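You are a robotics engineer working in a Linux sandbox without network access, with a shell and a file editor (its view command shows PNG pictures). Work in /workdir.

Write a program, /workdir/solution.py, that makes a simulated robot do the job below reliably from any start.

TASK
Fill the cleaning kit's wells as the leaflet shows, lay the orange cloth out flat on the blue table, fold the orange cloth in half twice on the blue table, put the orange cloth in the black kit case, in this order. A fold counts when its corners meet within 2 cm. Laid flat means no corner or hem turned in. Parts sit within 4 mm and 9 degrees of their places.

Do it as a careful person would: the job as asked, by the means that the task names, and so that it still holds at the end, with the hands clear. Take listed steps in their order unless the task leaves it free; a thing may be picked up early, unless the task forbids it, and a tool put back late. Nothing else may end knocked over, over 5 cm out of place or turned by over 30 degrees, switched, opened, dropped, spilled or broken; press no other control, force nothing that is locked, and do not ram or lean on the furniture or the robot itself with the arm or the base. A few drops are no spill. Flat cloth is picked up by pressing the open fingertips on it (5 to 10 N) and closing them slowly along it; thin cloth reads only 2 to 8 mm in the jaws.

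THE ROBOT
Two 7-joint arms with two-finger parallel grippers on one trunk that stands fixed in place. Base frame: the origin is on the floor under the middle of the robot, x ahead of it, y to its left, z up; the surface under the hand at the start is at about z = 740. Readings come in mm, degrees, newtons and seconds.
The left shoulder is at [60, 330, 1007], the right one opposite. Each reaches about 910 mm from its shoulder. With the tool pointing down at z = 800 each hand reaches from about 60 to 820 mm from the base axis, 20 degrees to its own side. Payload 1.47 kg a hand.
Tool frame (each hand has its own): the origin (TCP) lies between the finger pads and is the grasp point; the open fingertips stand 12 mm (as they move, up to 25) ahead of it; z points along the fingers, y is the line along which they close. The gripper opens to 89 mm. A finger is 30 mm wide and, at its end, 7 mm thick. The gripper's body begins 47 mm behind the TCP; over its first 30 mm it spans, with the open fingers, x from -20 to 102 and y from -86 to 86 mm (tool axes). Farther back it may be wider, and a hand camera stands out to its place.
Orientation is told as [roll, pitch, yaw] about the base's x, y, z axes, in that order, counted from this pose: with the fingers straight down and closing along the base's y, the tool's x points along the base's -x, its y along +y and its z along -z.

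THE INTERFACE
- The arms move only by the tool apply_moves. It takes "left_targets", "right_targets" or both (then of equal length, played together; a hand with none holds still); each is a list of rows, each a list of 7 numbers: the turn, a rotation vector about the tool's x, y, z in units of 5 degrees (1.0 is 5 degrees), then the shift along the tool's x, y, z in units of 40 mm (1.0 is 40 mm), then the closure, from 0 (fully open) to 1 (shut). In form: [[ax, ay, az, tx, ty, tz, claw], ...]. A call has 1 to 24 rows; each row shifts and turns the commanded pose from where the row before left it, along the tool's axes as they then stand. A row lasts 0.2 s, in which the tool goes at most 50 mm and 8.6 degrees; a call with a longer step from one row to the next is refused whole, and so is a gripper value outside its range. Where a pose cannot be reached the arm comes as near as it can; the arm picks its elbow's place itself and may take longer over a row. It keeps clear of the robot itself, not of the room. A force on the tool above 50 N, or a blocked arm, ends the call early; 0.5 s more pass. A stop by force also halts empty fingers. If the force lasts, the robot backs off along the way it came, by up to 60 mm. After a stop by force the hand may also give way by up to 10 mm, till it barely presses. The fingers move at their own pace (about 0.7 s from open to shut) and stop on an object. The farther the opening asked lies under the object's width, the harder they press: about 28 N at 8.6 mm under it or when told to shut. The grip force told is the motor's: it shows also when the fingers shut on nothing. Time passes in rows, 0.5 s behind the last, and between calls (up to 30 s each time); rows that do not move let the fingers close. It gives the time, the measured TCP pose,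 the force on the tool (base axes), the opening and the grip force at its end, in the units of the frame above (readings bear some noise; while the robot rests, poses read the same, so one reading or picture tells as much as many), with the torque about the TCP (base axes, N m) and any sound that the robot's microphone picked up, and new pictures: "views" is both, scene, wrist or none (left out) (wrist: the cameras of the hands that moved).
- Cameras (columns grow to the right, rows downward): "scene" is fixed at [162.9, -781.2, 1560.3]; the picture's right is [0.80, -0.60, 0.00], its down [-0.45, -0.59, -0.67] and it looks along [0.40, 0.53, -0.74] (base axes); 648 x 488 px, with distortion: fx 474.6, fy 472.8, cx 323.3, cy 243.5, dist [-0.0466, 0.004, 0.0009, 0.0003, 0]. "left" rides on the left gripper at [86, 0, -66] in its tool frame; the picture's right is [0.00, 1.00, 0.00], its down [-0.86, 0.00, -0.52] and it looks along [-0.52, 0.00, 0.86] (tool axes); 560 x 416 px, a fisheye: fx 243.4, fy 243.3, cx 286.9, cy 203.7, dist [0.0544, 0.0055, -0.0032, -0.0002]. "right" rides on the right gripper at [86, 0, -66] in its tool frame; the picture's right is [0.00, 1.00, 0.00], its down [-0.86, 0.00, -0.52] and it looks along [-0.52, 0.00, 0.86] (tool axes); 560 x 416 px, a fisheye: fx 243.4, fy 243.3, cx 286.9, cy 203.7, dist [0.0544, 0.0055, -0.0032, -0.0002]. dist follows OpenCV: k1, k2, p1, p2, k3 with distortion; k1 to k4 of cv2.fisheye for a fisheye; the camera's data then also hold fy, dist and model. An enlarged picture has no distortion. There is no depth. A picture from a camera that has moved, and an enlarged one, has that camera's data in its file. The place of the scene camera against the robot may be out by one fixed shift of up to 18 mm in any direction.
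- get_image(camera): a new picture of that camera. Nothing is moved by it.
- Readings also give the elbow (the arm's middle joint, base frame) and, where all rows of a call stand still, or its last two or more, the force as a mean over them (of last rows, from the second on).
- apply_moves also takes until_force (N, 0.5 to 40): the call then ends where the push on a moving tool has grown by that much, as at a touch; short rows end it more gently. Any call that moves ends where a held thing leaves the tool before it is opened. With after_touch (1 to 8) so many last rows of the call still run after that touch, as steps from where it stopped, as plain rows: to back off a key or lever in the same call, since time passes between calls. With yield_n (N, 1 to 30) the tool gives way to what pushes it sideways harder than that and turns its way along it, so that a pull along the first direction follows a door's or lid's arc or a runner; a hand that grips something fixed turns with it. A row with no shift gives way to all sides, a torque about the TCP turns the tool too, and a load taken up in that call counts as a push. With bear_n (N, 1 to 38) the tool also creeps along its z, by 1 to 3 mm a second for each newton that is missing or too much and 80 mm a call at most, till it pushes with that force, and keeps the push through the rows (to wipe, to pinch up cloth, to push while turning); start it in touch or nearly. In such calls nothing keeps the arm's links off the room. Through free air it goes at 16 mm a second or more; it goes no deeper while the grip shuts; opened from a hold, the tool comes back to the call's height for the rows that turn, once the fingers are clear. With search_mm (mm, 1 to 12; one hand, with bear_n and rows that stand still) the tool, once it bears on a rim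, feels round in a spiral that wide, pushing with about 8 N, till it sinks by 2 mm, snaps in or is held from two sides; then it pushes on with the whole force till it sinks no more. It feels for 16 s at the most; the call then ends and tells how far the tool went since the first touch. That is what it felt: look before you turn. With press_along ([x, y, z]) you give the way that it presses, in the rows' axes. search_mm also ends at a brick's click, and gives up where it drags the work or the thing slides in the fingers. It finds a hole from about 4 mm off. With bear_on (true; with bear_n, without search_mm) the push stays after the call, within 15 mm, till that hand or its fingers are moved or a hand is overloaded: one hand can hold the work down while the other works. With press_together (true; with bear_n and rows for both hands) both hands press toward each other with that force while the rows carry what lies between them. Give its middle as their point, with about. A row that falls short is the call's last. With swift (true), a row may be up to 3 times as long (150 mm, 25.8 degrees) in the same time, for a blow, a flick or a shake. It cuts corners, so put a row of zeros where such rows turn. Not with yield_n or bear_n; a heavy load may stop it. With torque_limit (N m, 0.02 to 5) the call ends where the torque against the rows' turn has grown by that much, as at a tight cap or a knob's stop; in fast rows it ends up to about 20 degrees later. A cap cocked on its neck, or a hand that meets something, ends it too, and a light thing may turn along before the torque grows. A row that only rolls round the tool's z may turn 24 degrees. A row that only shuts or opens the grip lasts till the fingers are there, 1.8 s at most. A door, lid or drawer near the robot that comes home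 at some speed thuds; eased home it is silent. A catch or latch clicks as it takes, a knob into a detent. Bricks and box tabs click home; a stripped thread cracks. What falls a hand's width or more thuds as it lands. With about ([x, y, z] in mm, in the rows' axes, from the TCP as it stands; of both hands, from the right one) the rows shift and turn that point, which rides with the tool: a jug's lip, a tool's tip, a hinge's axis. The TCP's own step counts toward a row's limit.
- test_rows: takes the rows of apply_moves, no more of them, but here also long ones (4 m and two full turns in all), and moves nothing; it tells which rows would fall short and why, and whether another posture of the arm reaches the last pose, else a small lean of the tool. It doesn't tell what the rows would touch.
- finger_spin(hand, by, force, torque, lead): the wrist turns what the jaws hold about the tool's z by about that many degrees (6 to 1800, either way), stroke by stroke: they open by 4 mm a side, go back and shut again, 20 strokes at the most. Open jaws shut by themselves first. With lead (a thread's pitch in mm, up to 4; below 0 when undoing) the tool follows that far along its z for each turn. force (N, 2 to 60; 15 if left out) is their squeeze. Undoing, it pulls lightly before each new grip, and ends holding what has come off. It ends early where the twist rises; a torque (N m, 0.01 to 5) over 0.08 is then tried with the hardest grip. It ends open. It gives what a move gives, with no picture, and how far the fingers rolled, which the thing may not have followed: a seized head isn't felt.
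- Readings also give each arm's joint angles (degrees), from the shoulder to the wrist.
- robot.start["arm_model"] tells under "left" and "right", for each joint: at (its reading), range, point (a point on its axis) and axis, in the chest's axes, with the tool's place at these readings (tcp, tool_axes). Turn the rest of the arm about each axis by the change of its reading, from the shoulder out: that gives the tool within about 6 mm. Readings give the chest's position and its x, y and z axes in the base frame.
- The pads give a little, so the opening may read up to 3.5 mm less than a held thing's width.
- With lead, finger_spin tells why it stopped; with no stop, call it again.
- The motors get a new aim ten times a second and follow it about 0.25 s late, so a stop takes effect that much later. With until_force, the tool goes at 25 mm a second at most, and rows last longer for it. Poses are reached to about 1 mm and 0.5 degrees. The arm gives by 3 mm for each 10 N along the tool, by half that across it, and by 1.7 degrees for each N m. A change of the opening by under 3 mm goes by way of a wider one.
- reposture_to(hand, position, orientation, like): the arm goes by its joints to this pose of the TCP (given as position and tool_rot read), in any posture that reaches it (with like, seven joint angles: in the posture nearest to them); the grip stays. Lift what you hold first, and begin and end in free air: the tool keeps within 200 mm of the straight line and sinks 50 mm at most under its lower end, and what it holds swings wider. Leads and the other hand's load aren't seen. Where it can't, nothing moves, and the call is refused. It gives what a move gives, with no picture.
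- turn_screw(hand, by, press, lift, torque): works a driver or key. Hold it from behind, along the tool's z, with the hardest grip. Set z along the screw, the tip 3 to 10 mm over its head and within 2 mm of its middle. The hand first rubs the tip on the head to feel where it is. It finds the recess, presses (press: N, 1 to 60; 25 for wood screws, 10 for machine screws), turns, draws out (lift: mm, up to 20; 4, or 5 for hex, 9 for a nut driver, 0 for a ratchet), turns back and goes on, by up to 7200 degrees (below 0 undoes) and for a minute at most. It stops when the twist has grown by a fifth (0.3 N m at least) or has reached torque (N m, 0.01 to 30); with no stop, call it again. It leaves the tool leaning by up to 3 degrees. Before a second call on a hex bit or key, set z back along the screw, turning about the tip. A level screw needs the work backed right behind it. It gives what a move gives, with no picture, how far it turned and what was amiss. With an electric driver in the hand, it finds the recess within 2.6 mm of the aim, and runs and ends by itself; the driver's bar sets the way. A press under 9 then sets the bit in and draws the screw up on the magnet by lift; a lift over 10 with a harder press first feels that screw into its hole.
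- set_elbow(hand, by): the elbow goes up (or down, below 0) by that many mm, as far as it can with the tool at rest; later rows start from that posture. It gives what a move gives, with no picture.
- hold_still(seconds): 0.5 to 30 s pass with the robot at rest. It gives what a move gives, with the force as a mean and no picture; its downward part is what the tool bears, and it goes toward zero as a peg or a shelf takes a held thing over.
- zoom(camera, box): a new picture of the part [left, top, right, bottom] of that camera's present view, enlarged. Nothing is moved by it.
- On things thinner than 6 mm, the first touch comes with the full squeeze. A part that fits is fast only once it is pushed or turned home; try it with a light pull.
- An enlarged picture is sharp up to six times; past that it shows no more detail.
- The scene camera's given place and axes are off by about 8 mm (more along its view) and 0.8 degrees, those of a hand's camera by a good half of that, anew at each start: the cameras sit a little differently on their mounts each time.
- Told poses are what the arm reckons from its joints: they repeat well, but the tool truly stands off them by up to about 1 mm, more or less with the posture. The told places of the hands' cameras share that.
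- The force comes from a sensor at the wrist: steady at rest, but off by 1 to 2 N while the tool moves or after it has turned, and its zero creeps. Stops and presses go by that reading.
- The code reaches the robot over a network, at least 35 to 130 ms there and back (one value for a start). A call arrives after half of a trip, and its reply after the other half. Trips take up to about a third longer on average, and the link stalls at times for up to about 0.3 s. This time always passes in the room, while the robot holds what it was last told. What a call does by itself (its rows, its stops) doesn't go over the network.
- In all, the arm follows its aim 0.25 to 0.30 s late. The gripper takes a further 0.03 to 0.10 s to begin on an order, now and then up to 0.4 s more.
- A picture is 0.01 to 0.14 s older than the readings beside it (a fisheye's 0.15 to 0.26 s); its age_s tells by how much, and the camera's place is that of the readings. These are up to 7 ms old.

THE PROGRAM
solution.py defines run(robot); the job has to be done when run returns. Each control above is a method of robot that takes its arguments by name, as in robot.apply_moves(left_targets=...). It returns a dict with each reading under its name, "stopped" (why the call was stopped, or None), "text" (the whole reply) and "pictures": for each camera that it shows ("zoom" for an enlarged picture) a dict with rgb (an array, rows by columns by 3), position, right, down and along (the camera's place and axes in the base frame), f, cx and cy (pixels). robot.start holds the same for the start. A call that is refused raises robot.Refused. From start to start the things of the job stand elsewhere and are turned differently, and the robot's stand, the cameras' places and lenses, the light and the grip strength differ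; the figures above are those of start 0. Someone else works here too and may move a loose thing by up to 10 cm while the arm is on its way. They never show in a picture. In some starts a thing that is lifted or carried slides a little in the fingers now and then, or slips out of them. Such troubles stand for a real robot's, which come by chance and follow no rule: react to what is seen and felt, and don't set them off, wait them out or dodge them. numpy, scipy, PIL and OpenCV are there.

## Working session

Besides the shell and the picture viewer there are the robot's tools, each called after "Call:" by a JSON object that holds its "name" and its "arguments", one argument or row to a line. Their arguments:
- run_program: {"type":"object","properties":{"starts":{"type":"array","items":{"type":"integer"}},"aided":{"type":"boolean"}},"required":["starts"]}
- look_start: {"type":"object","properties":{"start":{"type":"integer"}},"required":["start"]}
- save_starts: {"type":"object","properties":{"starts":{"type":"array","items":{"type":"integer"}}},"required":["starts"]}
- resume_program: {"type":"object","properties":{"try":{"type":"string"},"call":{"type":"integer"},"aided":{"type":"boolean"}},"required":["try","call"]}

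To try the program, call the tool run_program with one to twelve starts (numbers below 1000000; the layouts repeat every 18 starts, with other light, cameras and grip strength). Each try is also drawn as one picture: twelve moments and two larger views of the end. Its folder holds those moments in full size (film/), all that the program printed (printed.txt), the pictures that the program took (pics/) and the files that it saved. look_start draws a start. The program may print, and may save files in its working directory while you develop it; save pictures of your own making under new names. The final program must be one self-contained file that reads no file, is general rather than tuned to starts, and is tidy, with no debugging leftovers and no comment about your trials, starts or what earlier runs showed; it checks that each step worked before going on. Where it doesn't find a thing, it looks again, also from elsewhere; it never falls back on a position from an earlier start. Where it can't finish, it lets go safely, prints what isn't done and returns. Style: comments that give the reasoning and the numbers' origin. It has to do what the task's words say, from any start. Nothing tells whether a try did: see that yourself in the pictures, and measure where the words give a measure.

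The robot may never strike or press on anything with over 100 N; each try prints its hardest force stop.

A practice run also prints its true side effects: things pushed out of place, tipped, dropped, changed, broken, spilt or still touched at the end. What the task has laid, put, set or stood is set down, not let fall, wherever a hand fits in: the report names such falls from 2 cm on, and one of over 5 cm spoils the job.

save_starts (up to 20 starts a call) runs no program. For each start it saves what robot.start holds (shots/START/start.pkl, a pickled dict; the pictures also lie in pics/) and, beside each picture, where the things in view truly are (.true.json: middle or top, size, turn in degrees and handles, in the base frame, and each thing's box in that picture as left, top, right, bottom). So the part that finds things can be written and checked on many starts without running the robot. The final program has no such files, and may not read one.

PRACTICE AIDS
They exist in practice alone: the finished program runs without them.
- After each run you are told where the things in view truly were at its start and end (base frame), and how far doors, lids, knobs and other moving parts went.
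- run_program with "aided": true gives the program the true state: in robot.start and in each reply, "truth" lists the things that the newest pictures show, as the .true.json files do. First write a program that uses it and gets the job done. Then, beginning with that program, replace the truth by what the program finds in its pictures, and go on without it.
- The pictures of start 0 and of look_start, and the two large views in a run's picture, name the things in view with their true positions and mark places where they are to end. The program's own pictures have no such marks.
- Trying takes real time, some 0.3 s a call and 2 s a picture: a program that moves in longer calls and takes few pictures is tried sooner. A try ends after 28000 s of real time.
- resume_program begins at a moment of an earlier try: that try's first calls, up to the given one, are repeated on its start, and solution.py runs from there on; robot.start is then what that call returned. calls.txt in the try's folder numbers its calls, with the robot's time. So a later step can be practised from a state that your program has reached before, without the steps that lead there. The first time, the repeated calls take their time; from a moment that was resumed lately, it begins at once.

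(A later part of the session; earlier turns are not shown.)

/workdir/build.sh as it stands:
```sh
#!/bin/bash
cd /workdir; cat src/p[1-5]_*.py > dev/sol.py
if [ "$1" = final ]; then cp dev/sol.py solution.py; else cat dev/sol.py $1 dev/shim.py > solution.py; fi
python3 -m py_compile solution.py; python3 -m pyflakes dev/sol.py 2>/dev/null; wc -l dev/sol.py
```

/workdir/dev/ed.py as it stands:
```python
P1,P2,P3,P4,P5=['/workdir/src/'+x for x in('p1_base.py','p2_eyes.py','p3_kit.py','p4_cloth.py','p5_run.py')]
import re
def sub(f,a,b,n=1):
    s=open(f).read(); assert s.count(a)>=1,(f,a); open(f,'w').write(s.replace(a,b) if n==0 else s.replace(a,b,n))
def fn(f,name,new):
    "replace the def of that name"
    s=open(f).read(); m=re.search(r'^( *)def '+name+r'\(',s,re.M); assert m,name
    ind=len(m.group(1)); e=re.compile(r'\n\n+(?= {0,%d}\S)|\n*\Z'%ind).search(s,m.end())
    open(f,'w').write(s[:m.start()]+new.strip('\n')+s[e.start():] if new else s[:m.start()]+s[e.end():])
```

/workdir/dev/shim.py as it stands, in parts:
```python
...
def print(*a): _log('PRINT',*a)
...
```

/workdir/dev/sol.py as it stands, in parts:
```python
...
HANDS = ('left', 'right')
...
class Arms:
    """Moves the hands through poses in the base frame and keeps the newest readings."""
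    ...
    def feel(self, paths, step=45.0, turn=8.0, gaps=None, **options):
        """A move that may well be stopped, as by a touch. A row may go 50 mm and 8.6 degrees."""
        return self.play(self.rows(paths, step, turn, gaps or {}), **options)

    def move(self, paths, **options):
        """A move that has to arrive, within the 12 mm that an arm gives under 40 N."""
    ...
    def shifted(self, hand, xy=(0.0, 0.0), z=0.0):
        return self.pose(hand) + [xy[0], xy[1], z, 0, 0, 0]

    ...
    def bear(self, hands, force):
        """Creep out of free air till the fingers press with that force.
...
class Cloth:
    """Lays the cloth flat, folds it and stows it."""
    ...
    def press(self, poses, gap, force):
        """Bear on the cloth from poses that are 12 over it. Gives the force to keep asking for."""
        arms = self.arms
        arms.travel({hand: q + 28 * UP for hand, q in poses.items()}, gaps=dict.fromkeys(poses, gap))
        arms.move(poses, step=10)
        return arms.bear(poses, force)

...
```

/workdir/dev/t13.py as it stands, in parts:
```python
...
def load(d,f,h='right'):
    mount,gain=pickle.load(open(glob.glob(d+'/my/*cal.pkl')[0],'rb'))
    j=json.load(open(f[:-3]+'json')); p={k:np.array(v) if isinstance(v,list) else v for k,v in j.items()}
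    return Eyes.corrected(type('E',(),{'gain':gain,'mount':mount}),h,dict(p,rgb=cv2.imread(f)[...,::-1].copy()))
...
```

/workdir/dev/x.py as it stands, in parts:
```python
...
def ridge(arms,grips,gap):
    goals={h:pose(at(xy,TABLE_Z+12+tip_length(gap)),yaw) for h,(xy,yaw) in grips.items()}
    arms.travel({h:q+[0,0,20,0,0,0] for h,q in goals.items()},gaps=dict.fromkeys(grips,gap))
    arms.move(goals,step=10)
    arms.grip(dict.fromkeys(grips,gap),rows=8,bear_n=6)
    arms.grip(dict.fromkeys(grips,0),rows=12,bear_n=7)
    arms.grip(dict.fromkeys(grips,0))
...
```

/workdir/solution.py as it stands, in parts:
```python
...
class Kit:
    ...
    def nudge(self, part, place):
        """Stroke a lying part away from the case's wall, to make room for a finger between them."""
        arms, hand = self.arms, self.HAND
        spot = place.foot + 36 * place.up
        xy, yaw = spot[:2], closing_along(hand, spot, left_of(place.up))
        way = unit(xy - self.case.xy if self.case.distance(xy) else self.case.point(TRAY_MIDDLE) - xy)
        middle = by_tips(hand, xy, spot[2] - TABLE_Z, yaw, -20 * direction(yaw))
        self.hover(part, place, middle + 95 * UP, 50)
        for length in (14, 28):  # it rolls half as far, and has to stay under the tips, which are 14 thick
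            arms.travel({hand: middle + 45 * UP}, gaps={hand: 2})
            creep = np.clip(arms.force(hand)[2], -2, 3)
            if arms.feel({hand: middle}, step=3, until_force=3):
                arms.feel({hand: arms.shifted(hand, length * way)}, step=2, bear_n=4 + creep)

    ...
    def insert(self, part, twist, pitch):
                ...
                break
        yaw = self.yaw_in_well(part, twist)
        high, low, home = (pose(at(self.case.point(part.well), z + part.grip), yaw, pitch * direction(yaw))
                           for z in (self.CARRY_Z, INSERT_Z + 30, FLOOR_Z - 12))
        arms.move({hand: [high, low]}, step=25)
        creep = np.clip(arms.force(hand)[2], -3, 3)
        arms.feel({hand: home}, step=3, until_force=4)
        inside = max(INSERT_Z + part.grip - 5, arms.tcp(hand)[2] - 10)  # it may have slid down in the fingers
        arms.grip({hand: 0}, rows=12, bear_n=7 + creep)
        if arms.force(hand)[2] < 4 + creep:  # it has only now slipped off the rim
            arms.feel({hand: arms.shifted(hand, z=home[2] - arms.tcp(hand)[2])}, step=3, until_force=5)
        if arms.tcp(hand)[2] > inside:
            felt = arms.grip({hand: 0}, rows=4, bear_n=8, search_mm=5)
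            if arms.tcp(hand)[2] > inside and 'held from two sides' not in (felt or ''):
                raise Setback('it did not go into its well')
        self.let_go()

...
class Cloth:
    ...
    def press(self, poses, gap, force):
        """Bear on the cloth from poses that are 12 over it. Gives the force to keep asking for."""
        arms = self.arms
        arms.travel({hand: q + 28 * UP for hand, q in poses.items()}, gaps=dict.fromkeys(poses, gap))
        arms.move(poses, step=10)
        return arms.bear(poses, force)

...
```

```bash
cd /workdir && python3 - <<'EOF'
import pickle
s=pickle.load(open('shots/266/start.pkl','rb')); print(s['text'][:900])
EOF
grep -n "views\|calib\|park" runs/045_start14/log.txt | awk 'NR<22||NR%12==0' | cut -c1-200; grep -n "bear" runs/045_start14/log.txt | head -8 | cut -c1-260; grep -n "force(" src/*.py
```

```text
clock: 0.0
left_position: [422.7, 189.5, 1032.1]
left_tool_rot: [0.0, -0.1, 0.0]
left_ft_force: [0.0, 0.0, 0.0]
left_torque: [0.0, 0.0, 0.0]
left_finger_gap: 88.8
left_grip_force: 0.1
left_joint angles: [38.8, -18.2, -15.3, 124.0, -4.9, 73.6, -154.4]
left_elbow: [35.0, 368.0, 1301.0]
right_position: [350.8, -605.4, 1019.1]
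right_tool_rot: [0.0, 0.0, 0.0]
right_ft_force: [0.0, 0.0, 0.0]
right_torque: [0.0, 0.0, 0.0]
right_finger_gap: 88.8
right_grip_force: 0.0
right_joint angles: [-52.6, -15.1, 8.3, 123.8, 2.3, 71.1, 134.6]
right_elbow: [50.0, -304.9, 1302.9]
chest position: [-0.1, 0.0, 1006.9]
chest axes: [[1.0, -0.0004, 0.0], [0.0004, 1.0, 0.0], [0.0, 0.0, 1.0]]
2:4 3.2 do_job>calibrate>reposture  l[520, 330, 1106][0, 13, 90] g88.9 F[-3, -2, 0] J[2, -3, -9, 98, 13, 86, -98, 1302]  
3:5 8.4 do_job>calibrate>reposture  r[540, -270, 1106][0, 13, -90] g88.9 F[-5, -4, 0] J[-14, 1, 15, 94, 13, 85, -90, 1299]  
4:6 9.2 do_job>calibrate  l[520, 329, 1106][0, 13, 90] g88.9 F[-3, -3, 0] J[2, -3, -9, 98, 13, 86, -97, 1302] r[540, -270, 1106][0, 13, -90] g88.9 F[-5, -4, 0] J[-14, 1, 15, 94, 13, 85, -90, 1299]  
5:9 12.9 do_job>calibrate  l[450, 141, 1106][0, 13, 180] g88.9 F[-5, -4, 0] J[4, -19, 21, 115, 1, 71, 24, 1300] r[470, -320, 1105][0, 13, 180] g88.9 F[-6, -5, -1] J[-22, -26, 19, 121, 9, 70, -6, 1293]
6:12 15.0 do_job>calibrate  l[450, 381, 1106][0, 13, 180] g88.9 F[-5, -4, 0] J[-4, -27, -4, 124, 0, 70, -8, 1292] r[470, -80, 1108][0, 13, 180] g88.9 F[-7, -5, 0] J[-18, -13, 47, 106, 4, 71, 28, 1301]
7:15 18.6 do_job>calibrate  l[520, 190, 996][0, 13, -90] g88.9 F[-5, -3, 0] J[-4, 5, 28, 106, -15, 75, 119, 1294] r[541, -130, 996][0, 13, 90] g88.9 F[-4, -3, -1] J[-13, 19, 48, 94, -25, 82, 130, 1272
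9:18 24.7 fill>park>travel  l[400, 580, 1020][0, 0, -90] g88.9 F[-4, -3, 0] J[-26, -11, -9, 120, -2, 71, 55, 1305]  
10:19 28.6 survey>views>travel  r[490, -59, 1106][0, 13, 180] g88.9 F[-6, -5, -1] J[-27, -6, 59, 101, -1, 71, 33, 1301]  
11:20 30.5 views>straighten>reposture  r[490, -59, 1107][0, 13, 180] g88.9 F[-7, -5, 0] J[31, -3, 4, 101, -8, 71, 37, 1302]  
12:22 32.8 survey>views>travel  r[343, -180, 1091][0, 27, 180] g88.9 F[-6, -5, 0] J[32, -50, 4, 145, -13, 64, 39, 1234]  
13:24 35.0 survey>views>travel  r[490, -302, 1106][0, 13, -180] g88.9 F[-7, -5, -1] J[29, -21, -20, 118, -10, 70, 12, 1298]  
27:40 63.6 survey>views>travel  r[490, -302, 1107][0, 13, 180] g88.9 F[0, 0, -1] J[27, -21, -19, 117, -9, 70, 11, 1299]  
28:42 65.8 survey>views>travel  r[343, -180, 1090][0, 27, 180] g88.9 F[1, 0, 0] J[30, -50, 6, 145, -12, 64, 38, 1234]  
29:44 68.1 survey>views>travel  r[490, -58, 1107][0, 13, -180] g88.9 F[0, 0, 0] J[29, -3, 6, 101, -8, 72, 37, 1302]  
43:60 101.0 survey>views>travel  r[491, -302, 1107][0, 13, 180] g88.9 F[0, 0, 0] J[22, -20, -14, 117, -7, 70, 9, 1300]  
44:62 103.2 survey>views>travel  r[342, -181, 1090][0, 27, 180] g88.9 F[1, 0, 0] J[26, -51, 8, 145, -9, 63, 35, 1230]  
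45:64 105.3 survey>views>travel  r[491, -58, 1106][0, 13, 180] g88.9 F[0, 0, 0] J[24, -3, 12, 100, -8, 72, 37, 1302]  
60:81 142.6 survey>views>travel  r[491, -301, 1105][0, 13, 180] g88.9 F[-2, -2, -1] J[14, -20, -8, 117, -4, 69, 8, 1301]  
61:83 144.8 survey>views>travel  r[342, -181, 1092][0, 27, -180] g88.9 F[-1, -2, 0] J[20, -52, 12, 145, -4, 63, 30, 1228]  
62:85 146.9 survey>views>travel  r[491, -59, 1106][0, 13, 180] g88.9 F[-2, -2, 0] J[16, -3, 19, 100, -7, 72, 37, 1302]  
70:92 165.9 look>park>travel  r[398, -381, 1019][0, 0, 90] g6.8 F[2, 2, -2] J[-17, -27, 7, 134, 3, 73, 78, 1292]  
73:97 173.8 look>views>travel  l[565, 159, 1108][0, 13, 180] g88.9 F[-5, -4, -1] J[-3, 1, 24, 97, -5, 70, 22, 1299]  
126:146 297.5 look>views>travel  l[451, 324, 1107][0, 13, -180] g88.9 F[-5, -4, 0] J[-6, -28, 6, 124, 3, 70, -1, 1291]  
168:187 389.0 look>views>travel  l[392, 397, 1037][0, 13, -180] g87.1 F[-5, -4, -1] J[-31, -40, 14, 142, 14, 65, -24, 1265]  
198:220 467.6 push>park>travel  r[400, -381, 1018][0, 0, 90] g88.4 F[2, 2, -1] J[6, -27, -13, 133, -5, 73, 87, 1291]  
235:257 553.7 views>straighten>reposture  l[432, -86, 1107][0, 13, 180] g87.1 F[-6, -4, 0] J[72, 10, -22, 85, -7, 77, 52, 1287]  
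275:299 666.9 look>views>travel  l[500, 88, 1106][0, 13, 180] g88.4 F[-5, -4, 0] J[0, -5, 30, 102, -4, 71, 31, 1303]  
336:359 825.7 look>views>travel  l[445, 144, 1107][0, 13, 180] g87.1 F[-6, -4, 0] J[2, -21, 22, 117, 3, 70, 23, 1298]  
384:404 934.2 look>views>travel  l[269, 215, 1022][0, 27, -180] g88.9 F[-5, -4, -1] J[15, -78, 20, 164, 10, 68, 22, 1114]  
432:452 1058.0 look>views>travel  l[491, 374, 966][12, 5, -148] g79.6 F[-5, -3, 1] J[4, -14, -14, 134, 8, 50, 18, 1304]  
24:37 58.5 fill>insert>grip {'bear_n': np.float64(6.6)} r[551, -341, 804][0, 0, 180] g33.5 F[-2, -1, 6][0.01, 0.03, -0.01] J[23, 20, -25, 123, 14, 40, -11, 1267]   |solven ([553, -341, 788], 81.0, 1)
40:57 95.9 fill>insert>grip {'bear_n': np.float64(6.9)} r[491, -342, 806][0, 1, -180] g22.4 F[-1, -1, 6][-0.04, 0.08, 0.0] J[21, 9, -22, 137, 6, 34, -6, 1289]  
56:77 131.4 fill>insert>grip {'bear_n': np.float64(6.4)} r[432, -342, 829][0, 0, 91] g28.1 F[-1, -1, 6][0.17, 0.05, 0.01] J[0, -5, -2, 148, 0, 37, 88, 1303]   |reel c ([432, -339, 804], -89.0, 0)
57:78 136.5 fill>insert>grip {'bear_n': 8, 'search_mm': 5} r[430, -343, 806][-1, 2, 90] g28.1 F[0, 0, 0][0.03, 0.0, 0.0] J[0, -2, -1, 150, -4, 31, 93, 1301] ['the right tool went since the first touch: [-2.5, -2.0, -23.0]', 'stopped in row 4 (right hand): it s
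79:101 182.3 press>bear>grip {'bear_n': 5.793741955890483} l[640, 286, 757][0, 0, -98] g89.2 F[-5, -3, 6] J[-4, 38, 9, 100, -8, 42, 91, 1206]   |orange ([541, 366, 750, 599, 295, 740, 646, 151, 741, 675, 404, 741], 0.35)
80:102 187.8 lay_flat>push>slide {'bear_n': 5.793741955890483} l[606, 232, 754][0, 0, 166] g90.0 F[-6, -2, 5] J[-14, 37, 26, 107, -25, 41, 12, 1212]   |orange ([644, 373, 769, 619, 270, 740, 485, 187, 741, 738, 238, 741], 0.35)
81:103 192.2 lay_flat>push>slide {'bear_n': 5.793741955890483} l[580, 187, 754][0, 0, 90] g90.0 F[-4, -2, 6] J[-22, 40, 40, 110, -37, 43, -50, 1207]   |orange ([721, 189, 773, 620, 184, 740, 503, 293, 741, 620, 62, 741], 0.35)
99:119 224.0 press>bear>grip {'bear_n': 5.3464742785117245} l[526, 240, 768][8, 9, 159] g5.2 F[-5, -3, 5] J[-16, 20, 24, 134, 5, 22, -20, 1266] r[598, 116, 769][-9, 8, -116] g5.2 F[1, 0, 6] J[22, 62, 26, 62, -13, 58, -23, 1105]   |orange ([726, 187, 771, 620, 
src/p1_base.py:161:    def force(self, hand):
src/p1_base.py:247:            return np.array([-self.axes(hand)[:, 2] @ self.force(hand) for hand in hands])
src/p3_kit.py:376:            creep = np.clip(arms.force(hand)[2], -2, 3)
src/p3_kit.py:468:        creep = np.clip(arms.force(hand)[2], -3, 3)
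src/p3_kit.py:472:        if arms.force(hand)[2] < 4 + creep:  # it has only now slipped off the rim
src/p4_cloth.py:581:        free = {hand: arms.force(hand) for hand in corners}
src/p4_cloth.py:593:            pull = min((arms.force(hand) - free[hand])[:2] @ way for hand, way in ways.items())
```

```bash
cd /workdir && sed -n '1,3p;13,36p' runs/045_start14/log.txt | grep -v "^SURV\|^CAL" | cut -c1-135; echo; grep -n "^[0-9]" runs/061_start26/log.txt | sed -n '1,4p;11,28p' | cut -c1-135; grep -n "^[0-9]" runs/060_start12/log.txt | sed -n '1,4p;11,28p' | cut -c1-135
```

```text
1 1.1 __init__   
4 3.2 do_job>calibrate>reposture  l[520, 330, 1106][0, 13, 90] g88.9 F[-3, -2, 0] J[2, -3, -9, 98, 13, 86, -98, 1302]  
5 8.4 do_job>calibrate>reposture  r[540, -270, 1106][0, 13, -90] g88.9 F[-5, -4, 0] J[-14, 1, 15, 94, 13, 85, -90, 1299]  
24 35.0 survey>views>travel  r[490, -302, 1106][0, 13, -180] g88.9 F[-7, -5, -1] J[29, -21, -20, 118, -10, 70, 12, 1298]  
26 38.4 fill>pick>travel  r[583, -225, 899][0, 0, 180] g88.9 F[-7, -5, -1] J[32, 17, -22, 109, 7, 56, 7, 1273]  
TOP solvent bottle [668.6, -223.9] 59.7 ([-1.4, 1.1], -21.3)
28 40.5 fill>pick>travel  r[669, -224, 866][0, 0, 180] g52.5 F[-7, -5, 0] J[24, 36, -19, 86, 13, 61, 2, 1216]  
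30 43.8 do_job>fill>pick {'until_force': 6} r[668, -224, 801][0, 0, 180] g52.5 F[0, 0, 0] J[24, 41, -18, 89, 14, 53, 1, 1197]  
31 45.4 pick>close_on>grip  r[668, -224, 801][0, 0, 180] g33.5 F[0, 0, 0] J[24, 41, -18, 89, 14, 53, 1, 1197]   |solven ([671, -224, 78
32 47.0 do_job>fill>pick  r[667, -224, 918][0, 0, 180] g33.5 F[0, 0, -1] J[24, 32, -19, 82, 11, 67, 4, 1228]   |solven ([670, -224, 901
33 49.9 do_job>fill>insert  r[465, -343, 920][0, 0, -180] g33.5 F[0, 0, 0][-0.01, -0.02, 0.01] J[23, -10, -24, 135, -5, 54, 2, 1304]   
35 52.1 do_job>fill>insert  r[551, -341, 859][0, 0, -180] g33.5 F[0, 0, 0][0.01, 0.01, 0.0] J[26, 13, -28, 121, 8, 47, -8, 1282]   |sol
36 55.5 do_job>fill>insert {'until_force': 4} r[550, -341, 827][0, 0, -180] g33.5 F[0, 0, -1][-0.01, -0.02, 0.0] J[24, 17, -26, 122, 11
37 58.5 fill>insert>grip {'bear_n': np.float64(6.6)} r[551, -341, 804][0, 0, 180] g33.5 F[-2, -1, 6][0.01, 0.03, -0.01] J[23, 20, -25, 
38 59.9 insert>let_go>grip  r[551, -341, 804][0, 0, -180] g47.6 F[0, 0, 0][-0.02, -0.04, -0.01] J[23, 20, -25, 123, 13, 40, -11, 1267] 
39 61.4 fill>insert>let_go  r[551, -341, 871][0, 0, 180] g47.6 F[0, 0, 0][0.0, -0.01, -0.01] J[25, 12, -27, 120, 8, 50, -7, 1283]  
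40 63.6 survey>views>travel  r[490, -302, 1107][0, 13, 180] g88.9 F[0, 0, -1] J[27, -21, -19, 117, -9, 70, 11, 1299]  
42 65.8 survey>views>travel  r[343, -180, 1090][0, 27, 180] g88.9 F[1, 0, 0] J[30, -50, 6, 145, -12, 64, 38, 1234]  
44 68.1 survey>views>travel  r[490, -58, 1107][0, 13, -180] g88.9 F[0, 0, 0] J[29, -3, 6, 101, -8, 72, 37, 1302]  
46 72.2 fill>pick>travel  r[655, -281, 899][0, 0, 180] g88.9 F[0, 0, 0] J[11, 28, -8, 91, 4, 62, 2, 1241]  
TOP swab tube [742.3, -280.8] -170.5 ([-2.7, 1.2], -79.5)
48 76.0 fill>pick>travel  r[743, -280, 859][0, 0, 90] g40.8 F[2, 1, 0] J[15, 53, -21, 58, 17, 72, 86, 1145]  
50 79.0 do_job>fill>pick {'until_force': 6} r[742, -281, 804][0, 0, 90] g40.8 F[0, 0, 0] J[16, 56, -20, 63, 18, 64, 86, 1131]  
51 80.3 pick>close_on>grip  r[742, -281, 803][0, 0, 90] g22.4 F[0, 0, 0] J[16, 56, -20, 63, 18, 64, 86, 1131]   |swab t ([742, -282, 78
52 82.1 do_job>fill>pick  r[743, -282, 921][-2, 0, 90] g22.4 F[0, 0, 0] J[15, 48, -21, 56, 16, 76, 87, 1165]   |swab t ([743, -283, 900

1:1 1.1 __init__   
2:5 4.2 calibrate>reposture>order  l[520, 330, 1107][0, 13, 90] g88.8 F[0, -6, -1] J[-1, -3, -6, 98, 13, 86, -98, 1302]  
3:6 6.7 calibrate>reposture>order  r[539, -270, 1106][0, 13, -90] g88.8 F[-5, 4, -3] J[-5, 0, 6, 95, 13, 85, -90, 1300]  
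4:7 7.6 do_job>calibrate>order  l[519, 330, 1106][0, 13, 90] g88.8 F[0, -5, -1] J[-1, -3, -6, 98, 13, 86, -98, 1302] r[540, -268, 1107]
12:23 30.6 views>travel>order  r[343, -180, 1091][0, 27, -180] g88.8 F[-7, 5, -5] J[20, -52, 12, 145, -4, 62, 31, 1229]  
13:25 32.7 views>travel>order  r[491, -302, 1106][0, 13, 180] g88.8 F[-7, 5, -5] J[15, -20, -9, 117, -4, 69, 8, 1300]  
15:27 36.4 locate>travel>order  r[532, -145, 898][0, 0, -180] g88.8 F[-7, 6, -5] J[21, 11, 0, 115, 0, 54, 21, 1284]  
17:29 41.5 find_label>travel>order  r[620, -145, 875][0, 0, -27] g88.8 F[-2, 1, -1] J[4, 29, 18, 95, -10, 58, -129, 1239]  
18:31 45.1 find_label>travel>order  r[620, -145, 875][0, 0, -117] g88.8 F[-6, 5, -4] J[16, 28, 3, 95, -2, 57, -44, 1241]  
19:33 48.6 find_label>travel>order  r[620, -145, 875][0, 0, 153] g88.8 F[-7, 5, -4] J[28, 28, -11, 95, 6, 58, 41, 1240]  
20:35 52.2 find_label>travel>order  r[620, -145, 876][0, 0, 63] g88.8 F[-4, 3, -3] J[41, 31, -28, 94, 16, 59, 125, 1235]  
22:37 58.2 pick>travel>order  r[620, -145, 865][0, 0, -132] g52.0 F[-6, 5, -4] J[17, 28, 2, 96, -1, 56, -29, 1240]  
23:39 61.7 fill>pick>order {'until_force': 6} r[620, -145, 801][0, 0, -132] g52.0 F[0, 0, 0] J[18, 34, 0, 98, 0, 48, -30, 1220]  
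24:40 62.7 close_on>grip>order  r[620, -145, 801][0, 0, -132] g34.0 F[0, 0, 0] J[18, 34, 0, 98, 0, 48, -30, 1221]  
25:41 64.4 fill>pick>order  r[620, -146, 919][0, 0, -132] g34.0 F[0, 0, -1] J[18, 25, 0, 91, 0, 64, -30, 1249]   |solven ([620, -146, 8
26:42 67.8 fill>insert>order  r[370, -314, 919][0, 0, 159] g34.0 F[0, 0, -1][-0.07, -0.08, 0.01] J[8, -28, -5, 152, -3, 57, 26, 1289]  
27:43 insert>shot>zoom  |solven ([371, -314, 890], -92.0, 1)
28:44 70.2 fill>insert>order  r[453, -343, 859][0, 0, 159] g34.0 F[0, 0, -1][-0.05, -0.07, 0.01] J[7, -5, -9, 142, -1, 43, 20, 1303]   
29:45 74.0 fill>insert>order {'until_force': 4} r[453, -342, 816][0, 0, 159] g34.0 F[0, -1, 0][0.07, 0.0, -0.01] J[7, 1, -9, 144, 1, 35
30:46 77.1 insert>grip>order {'bear_n': np.float64(5.8)} r[453, -342, 816][0, 0, 159] g34.0 F[-2, 0, 5][0.02, -0.01, 0.0] J[7, 1, -9, 1
31:47 78.5 let_go>grip>order  r[453, -342, 816][0, 0, 159] g47.6 F[0, 0, 1] J[7, 1, -9, 144, 1, 35, 18, 1299]   |solven ([453, -342, 78
32:48 80.0 insert>let_go>order  r[453, -342, 884][0, 0, 159] g47.6 F[0, 0, 0][0.02, -0.03, 0.0] J[7, -8, -9, 140, -1, 48, 20, 1304]  
1:1 1.1 __init__   
2:5 3.7 calibrate>reposture>order  l[521, 329, 1106][0, 13, 90] g88.8 F[0, 1, -1] J[0, -2, -6, 97, 12, 87, -97, 1302]  
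3:6 8.9 calibrate>reposture>order  r[540, -269, 1106][0, 13, -90] g88.8 F[2, -5, -1] J[-14, 1, 15, 94, 13, 85, -90, 1299]  
4:7 9.8 do_job>calibrate>order  l[520, 329, 1107][0, 13, 90] g88.8 F[0, 1, -1] J[0, -3, -7, 98, 13, 86, -97, 1302] r[539, -270, 1105][0
12:23 34.5 views>travel>order  r[343, -179, 1092][0, 27, -180] g88.8 F[2, -6, -2] J[33, -50, 4, 144, -14, 64, 39, 1235]  
13:25 36.7 views>travel>order  r[490, -302, 1106][0, 13, 180] g88.8 F[2, -6, -3] J[29, -21, -20, 117, -10, 70, 12, 1298]  
15:27 40.9 locate>travel>order  r[704, -391, 899][0, 0, -180] g88.8 F[3, -6, -3] J[12, 41, -27, 73, 19, 70, -16, 1196]  
17:29 45.7 do_job>travel>order  r[793, -395, 866][-10, -5, 55] g88.8 F[1, -3, -1] J[15, 61, -43, 54, 40, 66, 105, 1115]  
18:31 50.1 do_job>travel>order  r[793, -394, 864][0, 11, 175] g88.8 F[2, -6, -2] J[8, 56, -26, 57, 25, 61, -10, 1132]  
19:33 54.5 do_job>travel>order  r[793, -394, 865][10, -6, -66] g88.8 F[1, -4, -1] J[-1, 53, -7, 57, 7, 58, -123, 1140]  
20:36 58.9 views>travel>order  r[491, -301, 1106][0, 13, 180] g88.8 F[2, -6, -3] J[17, -20, -11, 117, -6, 70, 8, 1300]  
21:38 61.1 views>travel>order  r[342, -180, 1092][0, 27, -180] g88.8 F[2, -6, -3] J[23, -52, 10, 145, -6, 63, 33, 1229]  
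22:40 63.3 views>travel>order  r[492, -57, 1106][0, 13, 180] g88.8 F[2, -6, -2] J[20, -2, 15, 100, -7, 72, 37, 1302]  
24:42 67.1 locate>travel>order  r[589, -80, 899][0, 0, -180] g88.8 F[2, -7, -2] J[16, 26, 12, 94, -6, 60, 29, 1248]  
26:44 70.9 do_job>travel>order  r[675, -79, 861][0, 0, 82] g88.8 F[2, -4, -2] J[26, 45, -7, 69, 5, 66, 118, 1176]  
27:46 75.3 do_job>travel>order  r[675, -79, 861][0, 0, -158] g88.8 F[2, -6, -3] J[14, 46, 14, 69, -11, 66, 6, 1176]  
28:48 79.8 do_job>travel>order  r[675, -80, 860][0, 0, -38] g88.8 F[1, -3, -1] J[2, 50, 33, 68, -26, 69, -107, 1164]  
29:51 85.1 views>travel>order  r[490, -58, 1105][0, 13, -180] g88.8 F[2, -7, -3] J[10, -3, 25, 101, -6, 71, 36, 1302]  
30:53 87.3 views>travel>order  r[344, -179, 1091][0, 27, 180] g88.8 F[2, -6, -2] J[13, -53, 17, 145, 2, 62, 26, 1224]  
31:55 89.5 views>travel>order  r[490, -301, 1107][0, 13, -180] g88.8 F[2, -6, -2] J[6, -20, -1, 118, -2, 69, 5, 1300]  
33:57 93.5 locate>travel>order  r[654, -267, 899][0, 0, 180] g88.8 F[2, -7, -3] J[6, 28, 0, 90, 0, 62, 6, 1241]  
35:59 97.9 do_job>travel>order  r[738, -267, 850][0, 0, 65] g88.8 F[1, -4, -2] J[16, 51, -18, 62, 16, 69, 113, 1151]  
```

```bash
cd /workdir
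cat > dev/e13.py <<'EOF'


def run(robot):
    arms = Arms(robot)
    arms.opening = dict.fromkeys(HANDS, 6)
    arms.feel({hand: arms.shifted(hand, z=60) for hand in HANDS}, step=20)
    arms.feel({hand: arms.shifted(hand, z=-30) for hand in HANDS}, step=10, until_force=15)
    force = arms.bear(HANDS, 5)
    arms.move({hand: arms.shifted(hand, z=60) for hand in HANDS}, step=20)
EOF
./build.sh dev/e13.py
```

```text
1719 dev/sol.py
```

Call:
{"name": "resume_program", "arguments": {
  "try": "067_start266",
  "call": 196,
  "aided": true
}}

```text
start 266: the program ran to its end; ended at 420 s after 6 calls; force stops 0; side effects: none; picture: runs/070_start266/film.png
truly, at the start (base frame, mm): solvent bottle middle [670.0, -225.0, 784.0], turned 81.0 degrees; swab tube middle [745.0, -282.0, 781.0], turned 89.0 degrees; reel cleaner middle [709.0, -60.0, 776.0], turned 85.0 degrees; orange cloth middle [613.0, 298.0, 757.0], its own corners [[538.0, 363.0, 743.0], [600.0, 293.0, 741.0], [645.0, 152.0, 741.0], [683.0, 409.0, 741.0]], 36% lying open; blue table top [680.0, 50.0, 740.0], turned -90.0 degrees; black kit case top [490.0, -204.0, 744.0], turned -90.0 degrees; black kit case middle [490.0, -240.0, 755.0], turned -90.0 degrees
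truly, at the end (base frame, mm): solvent bottle middle [551.0, -341.0, 787.0], turned -90.0 degrees; swab tube middle [492.0, -341.0, 785.0], turned -90.0 degrees; reel cleaner middle [430.0, -341.0, 780.0], turned -90.0 degrees; orange cloth middle [458.0, 215.0, 743.0], its own corners [[607.0, 75.0, 741.0], [533.0, 239.0, 741.0], [318.0, 365.0, 738.0], [313.0, 83.0, 737.0]], 84% lying open; blue table top [680.0, 50.0, 740.0], turned -90.0 degrees; black kit case top [490.0, -204.0, 744.0], turned -90.0 degrees; black kit case middle [490.0, -240.0, 755.0], turned -90.0 degrees
```

```bash
cd /workdir && cp final_067.py solution.py; cut -c1-300 runs/069_start266/log.txt
```

```text
cut: runs/069_start266/log.txt: No such file or directory
```

```bash
cd /workdir && cut -c1-300 runs/070_start266/log.txt
```

```text
1 411.7 __init__   
2 412.9 order  l[354, 317, 825][12, 0, 180] g5.6 F[3, 6, 8] J[-7, -19, 4, 162, 22, 39, -21, 1301] r[356, 117, 812][-12, 0, -180] g5.6 F[0, 0, 0] J[36, 21, 19, 122, 1, 28, 52, 1263]   |orange ([607, 75, 741, 533, 239, 741, 318, 365, 738, 313, 81, 737], 0.84)
3 414.8 order {'until_force': 15} l[354, 317, 795][12, 0, 180] g5.6 F[0, 0, 0] J[-6, -12, 3, 163, 25, 32, -24, 1304] r[355, 118, 782][-12, 0, -180] g5.6 F[0, 0, 0] J[38, 25, 18, 123, 0, 24, 52, 1252]  
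4 417.0 bear>grip>order {'bear_n': 5.391538022716589} l[354, 313, 778][12, 0, 180] g5.6 F[0, 0, 0] J[-4, -8, 4, 163, 28, 28, -26, 1304] r[356, 122, 767][-12, 0, -180] g5.6 F[0, -1, 5] J[38, 27, 17, 122, -1, 22, 53, 1244]   |orange ([607, 75, 741, 533, 239, 741, 318, 365, 738, 313, 83, 738], 0.84)
5 419.2 bear>grip>order {'bear_n': 5.391538022716589} l[355, 311, 768][12, 0, 180] g5.6 F[0, 0, 5] J[-3, -5, 4, 163, 30, 25, -28, 1304] r[356, 122, 767][-12, 0, -180] g5.3 F[0, -1, 6] J[38, 27, 17, 122, -1, 22, 53, 1244]   |orange ([607, 75, 741, 533, 239, 741, 318, 365, 739, 313, 83, 738], 0.84)
6 420.4 order  l[354, 311, 825][12, 0, 180] g5.6 F[0, 0, 0] J[-6, -19, 4, 162, 22, 39, -20, 1301] r[355, 121, 824][-12, 0, -180] g5.6 F[0, 0, 0] J[37, 20, 19, 122, 2, 30, 52, 1266]   |orange ([607, 75, 741, 533, 239, 741, 318, 365, 738, 313, 83, 737], 0.84)
END
```

```bash
cd /workdir && python3 - <<'EOF'
import re,glob,numpy as np
v=[]
for f in sorted(glob.glob('/workdir/runs/0[45]*/log.txt')):
    for l in open(f,errors='ignore'):
        w=l.split()
        if len(w)>2 and re.search(r'press(>order)?$',w[2]):
            v+=[eval(F)[2] for F in re.findall(r'F(\[[-\d, ]+\])',l)]
print(len(v),np.percentile(v,[1,50,90,99,100]))
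EOF
cd dev && cat > _e.py <<'EOF'
from ed import *
sub(P4,'''        """Bear on the cloth from poses that are 12 over it. Gives the force to keep asking for."""
''','''        """Bear on the cloth from poses that are 12 over it. Gives the force to keep asking for.

        Turning a hand puts its force sensor off by up to 10 N; a move with until_force zeroes it.
        """
''')
sub(P4,"        arms.move(poses, step=10)\n        return arms.bear","        arms.move(poses, step=10, until_force=25)\n        return arms.bear")
sub(P3,"            creep = np.clip(arms.force(hand)[2], -2, 3)\n","")
sub(P3,"bear_n=4 + creep)","bear_n=4)")
sub(P3,"        creep = np.clip(arms.force(hand)[2], -3, 3)\n","")
sub(P3,"bear_n=7 + creep)","bear_n=7)")
sub(P3,"< 4 + creep:","< 4:")
EOF
python3 _e.py; cd ..; grep -n creep src/*.py; ./build.sh final; awk 'length>120{print FILENAME": "FNR": "length}' solution.py; cp -r src src_071; cp solution.py final_071.py; diff final_067.py final_071.py
```

```text
1439 [-3.  0.  2.  3.  7.]
src/p1_base.py:244:        Gives what to ask for to keep it up: the sensor's zero creeps by up to 3 N.
1720 dev/sol.py
886d885
<             creep = np.clip(arms.force(hand)[2], -2, 3)
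888c887
<                 arms.feel({hand: arms.shifted(hand, length * way)}, step=2, bear_n=4 + creep)
---
>                 arms.feel({hand: arms.shifted(hand, length * way)}, step=2, bear_n=4)
978d976
<         creep = np.clip(arms.force(hand)[2], -3, 3)
981,982c979,980
<         arms.grip({hand: 0}, rows=12, bear_n=7 + creep)
<         if arms.force(hand)[2] < 4 + creep:  # it has only now slipped off the rim
---
>         arms.grip({hand: 0}, rows=12, bear_n=7)
>         if arms.force(hand)[2] < 4:  # it has only now slipped off the rim
1388c1386,1389
<         """Bear on the cloth from poses that are 12 over it. Gives the force to keep asking for."""
---
>         """Bear on the cloth from poses that are 12 over it. Gives the force to keep asking for.
> 
>         Turning a hand puts its force sensor off by up to 10 N; a move with until_force zeroes it.
>         """
1391c1392
<         arms.move(poses, step=10)
---
>         arms.move(poses, step=10, until_force=25)
```

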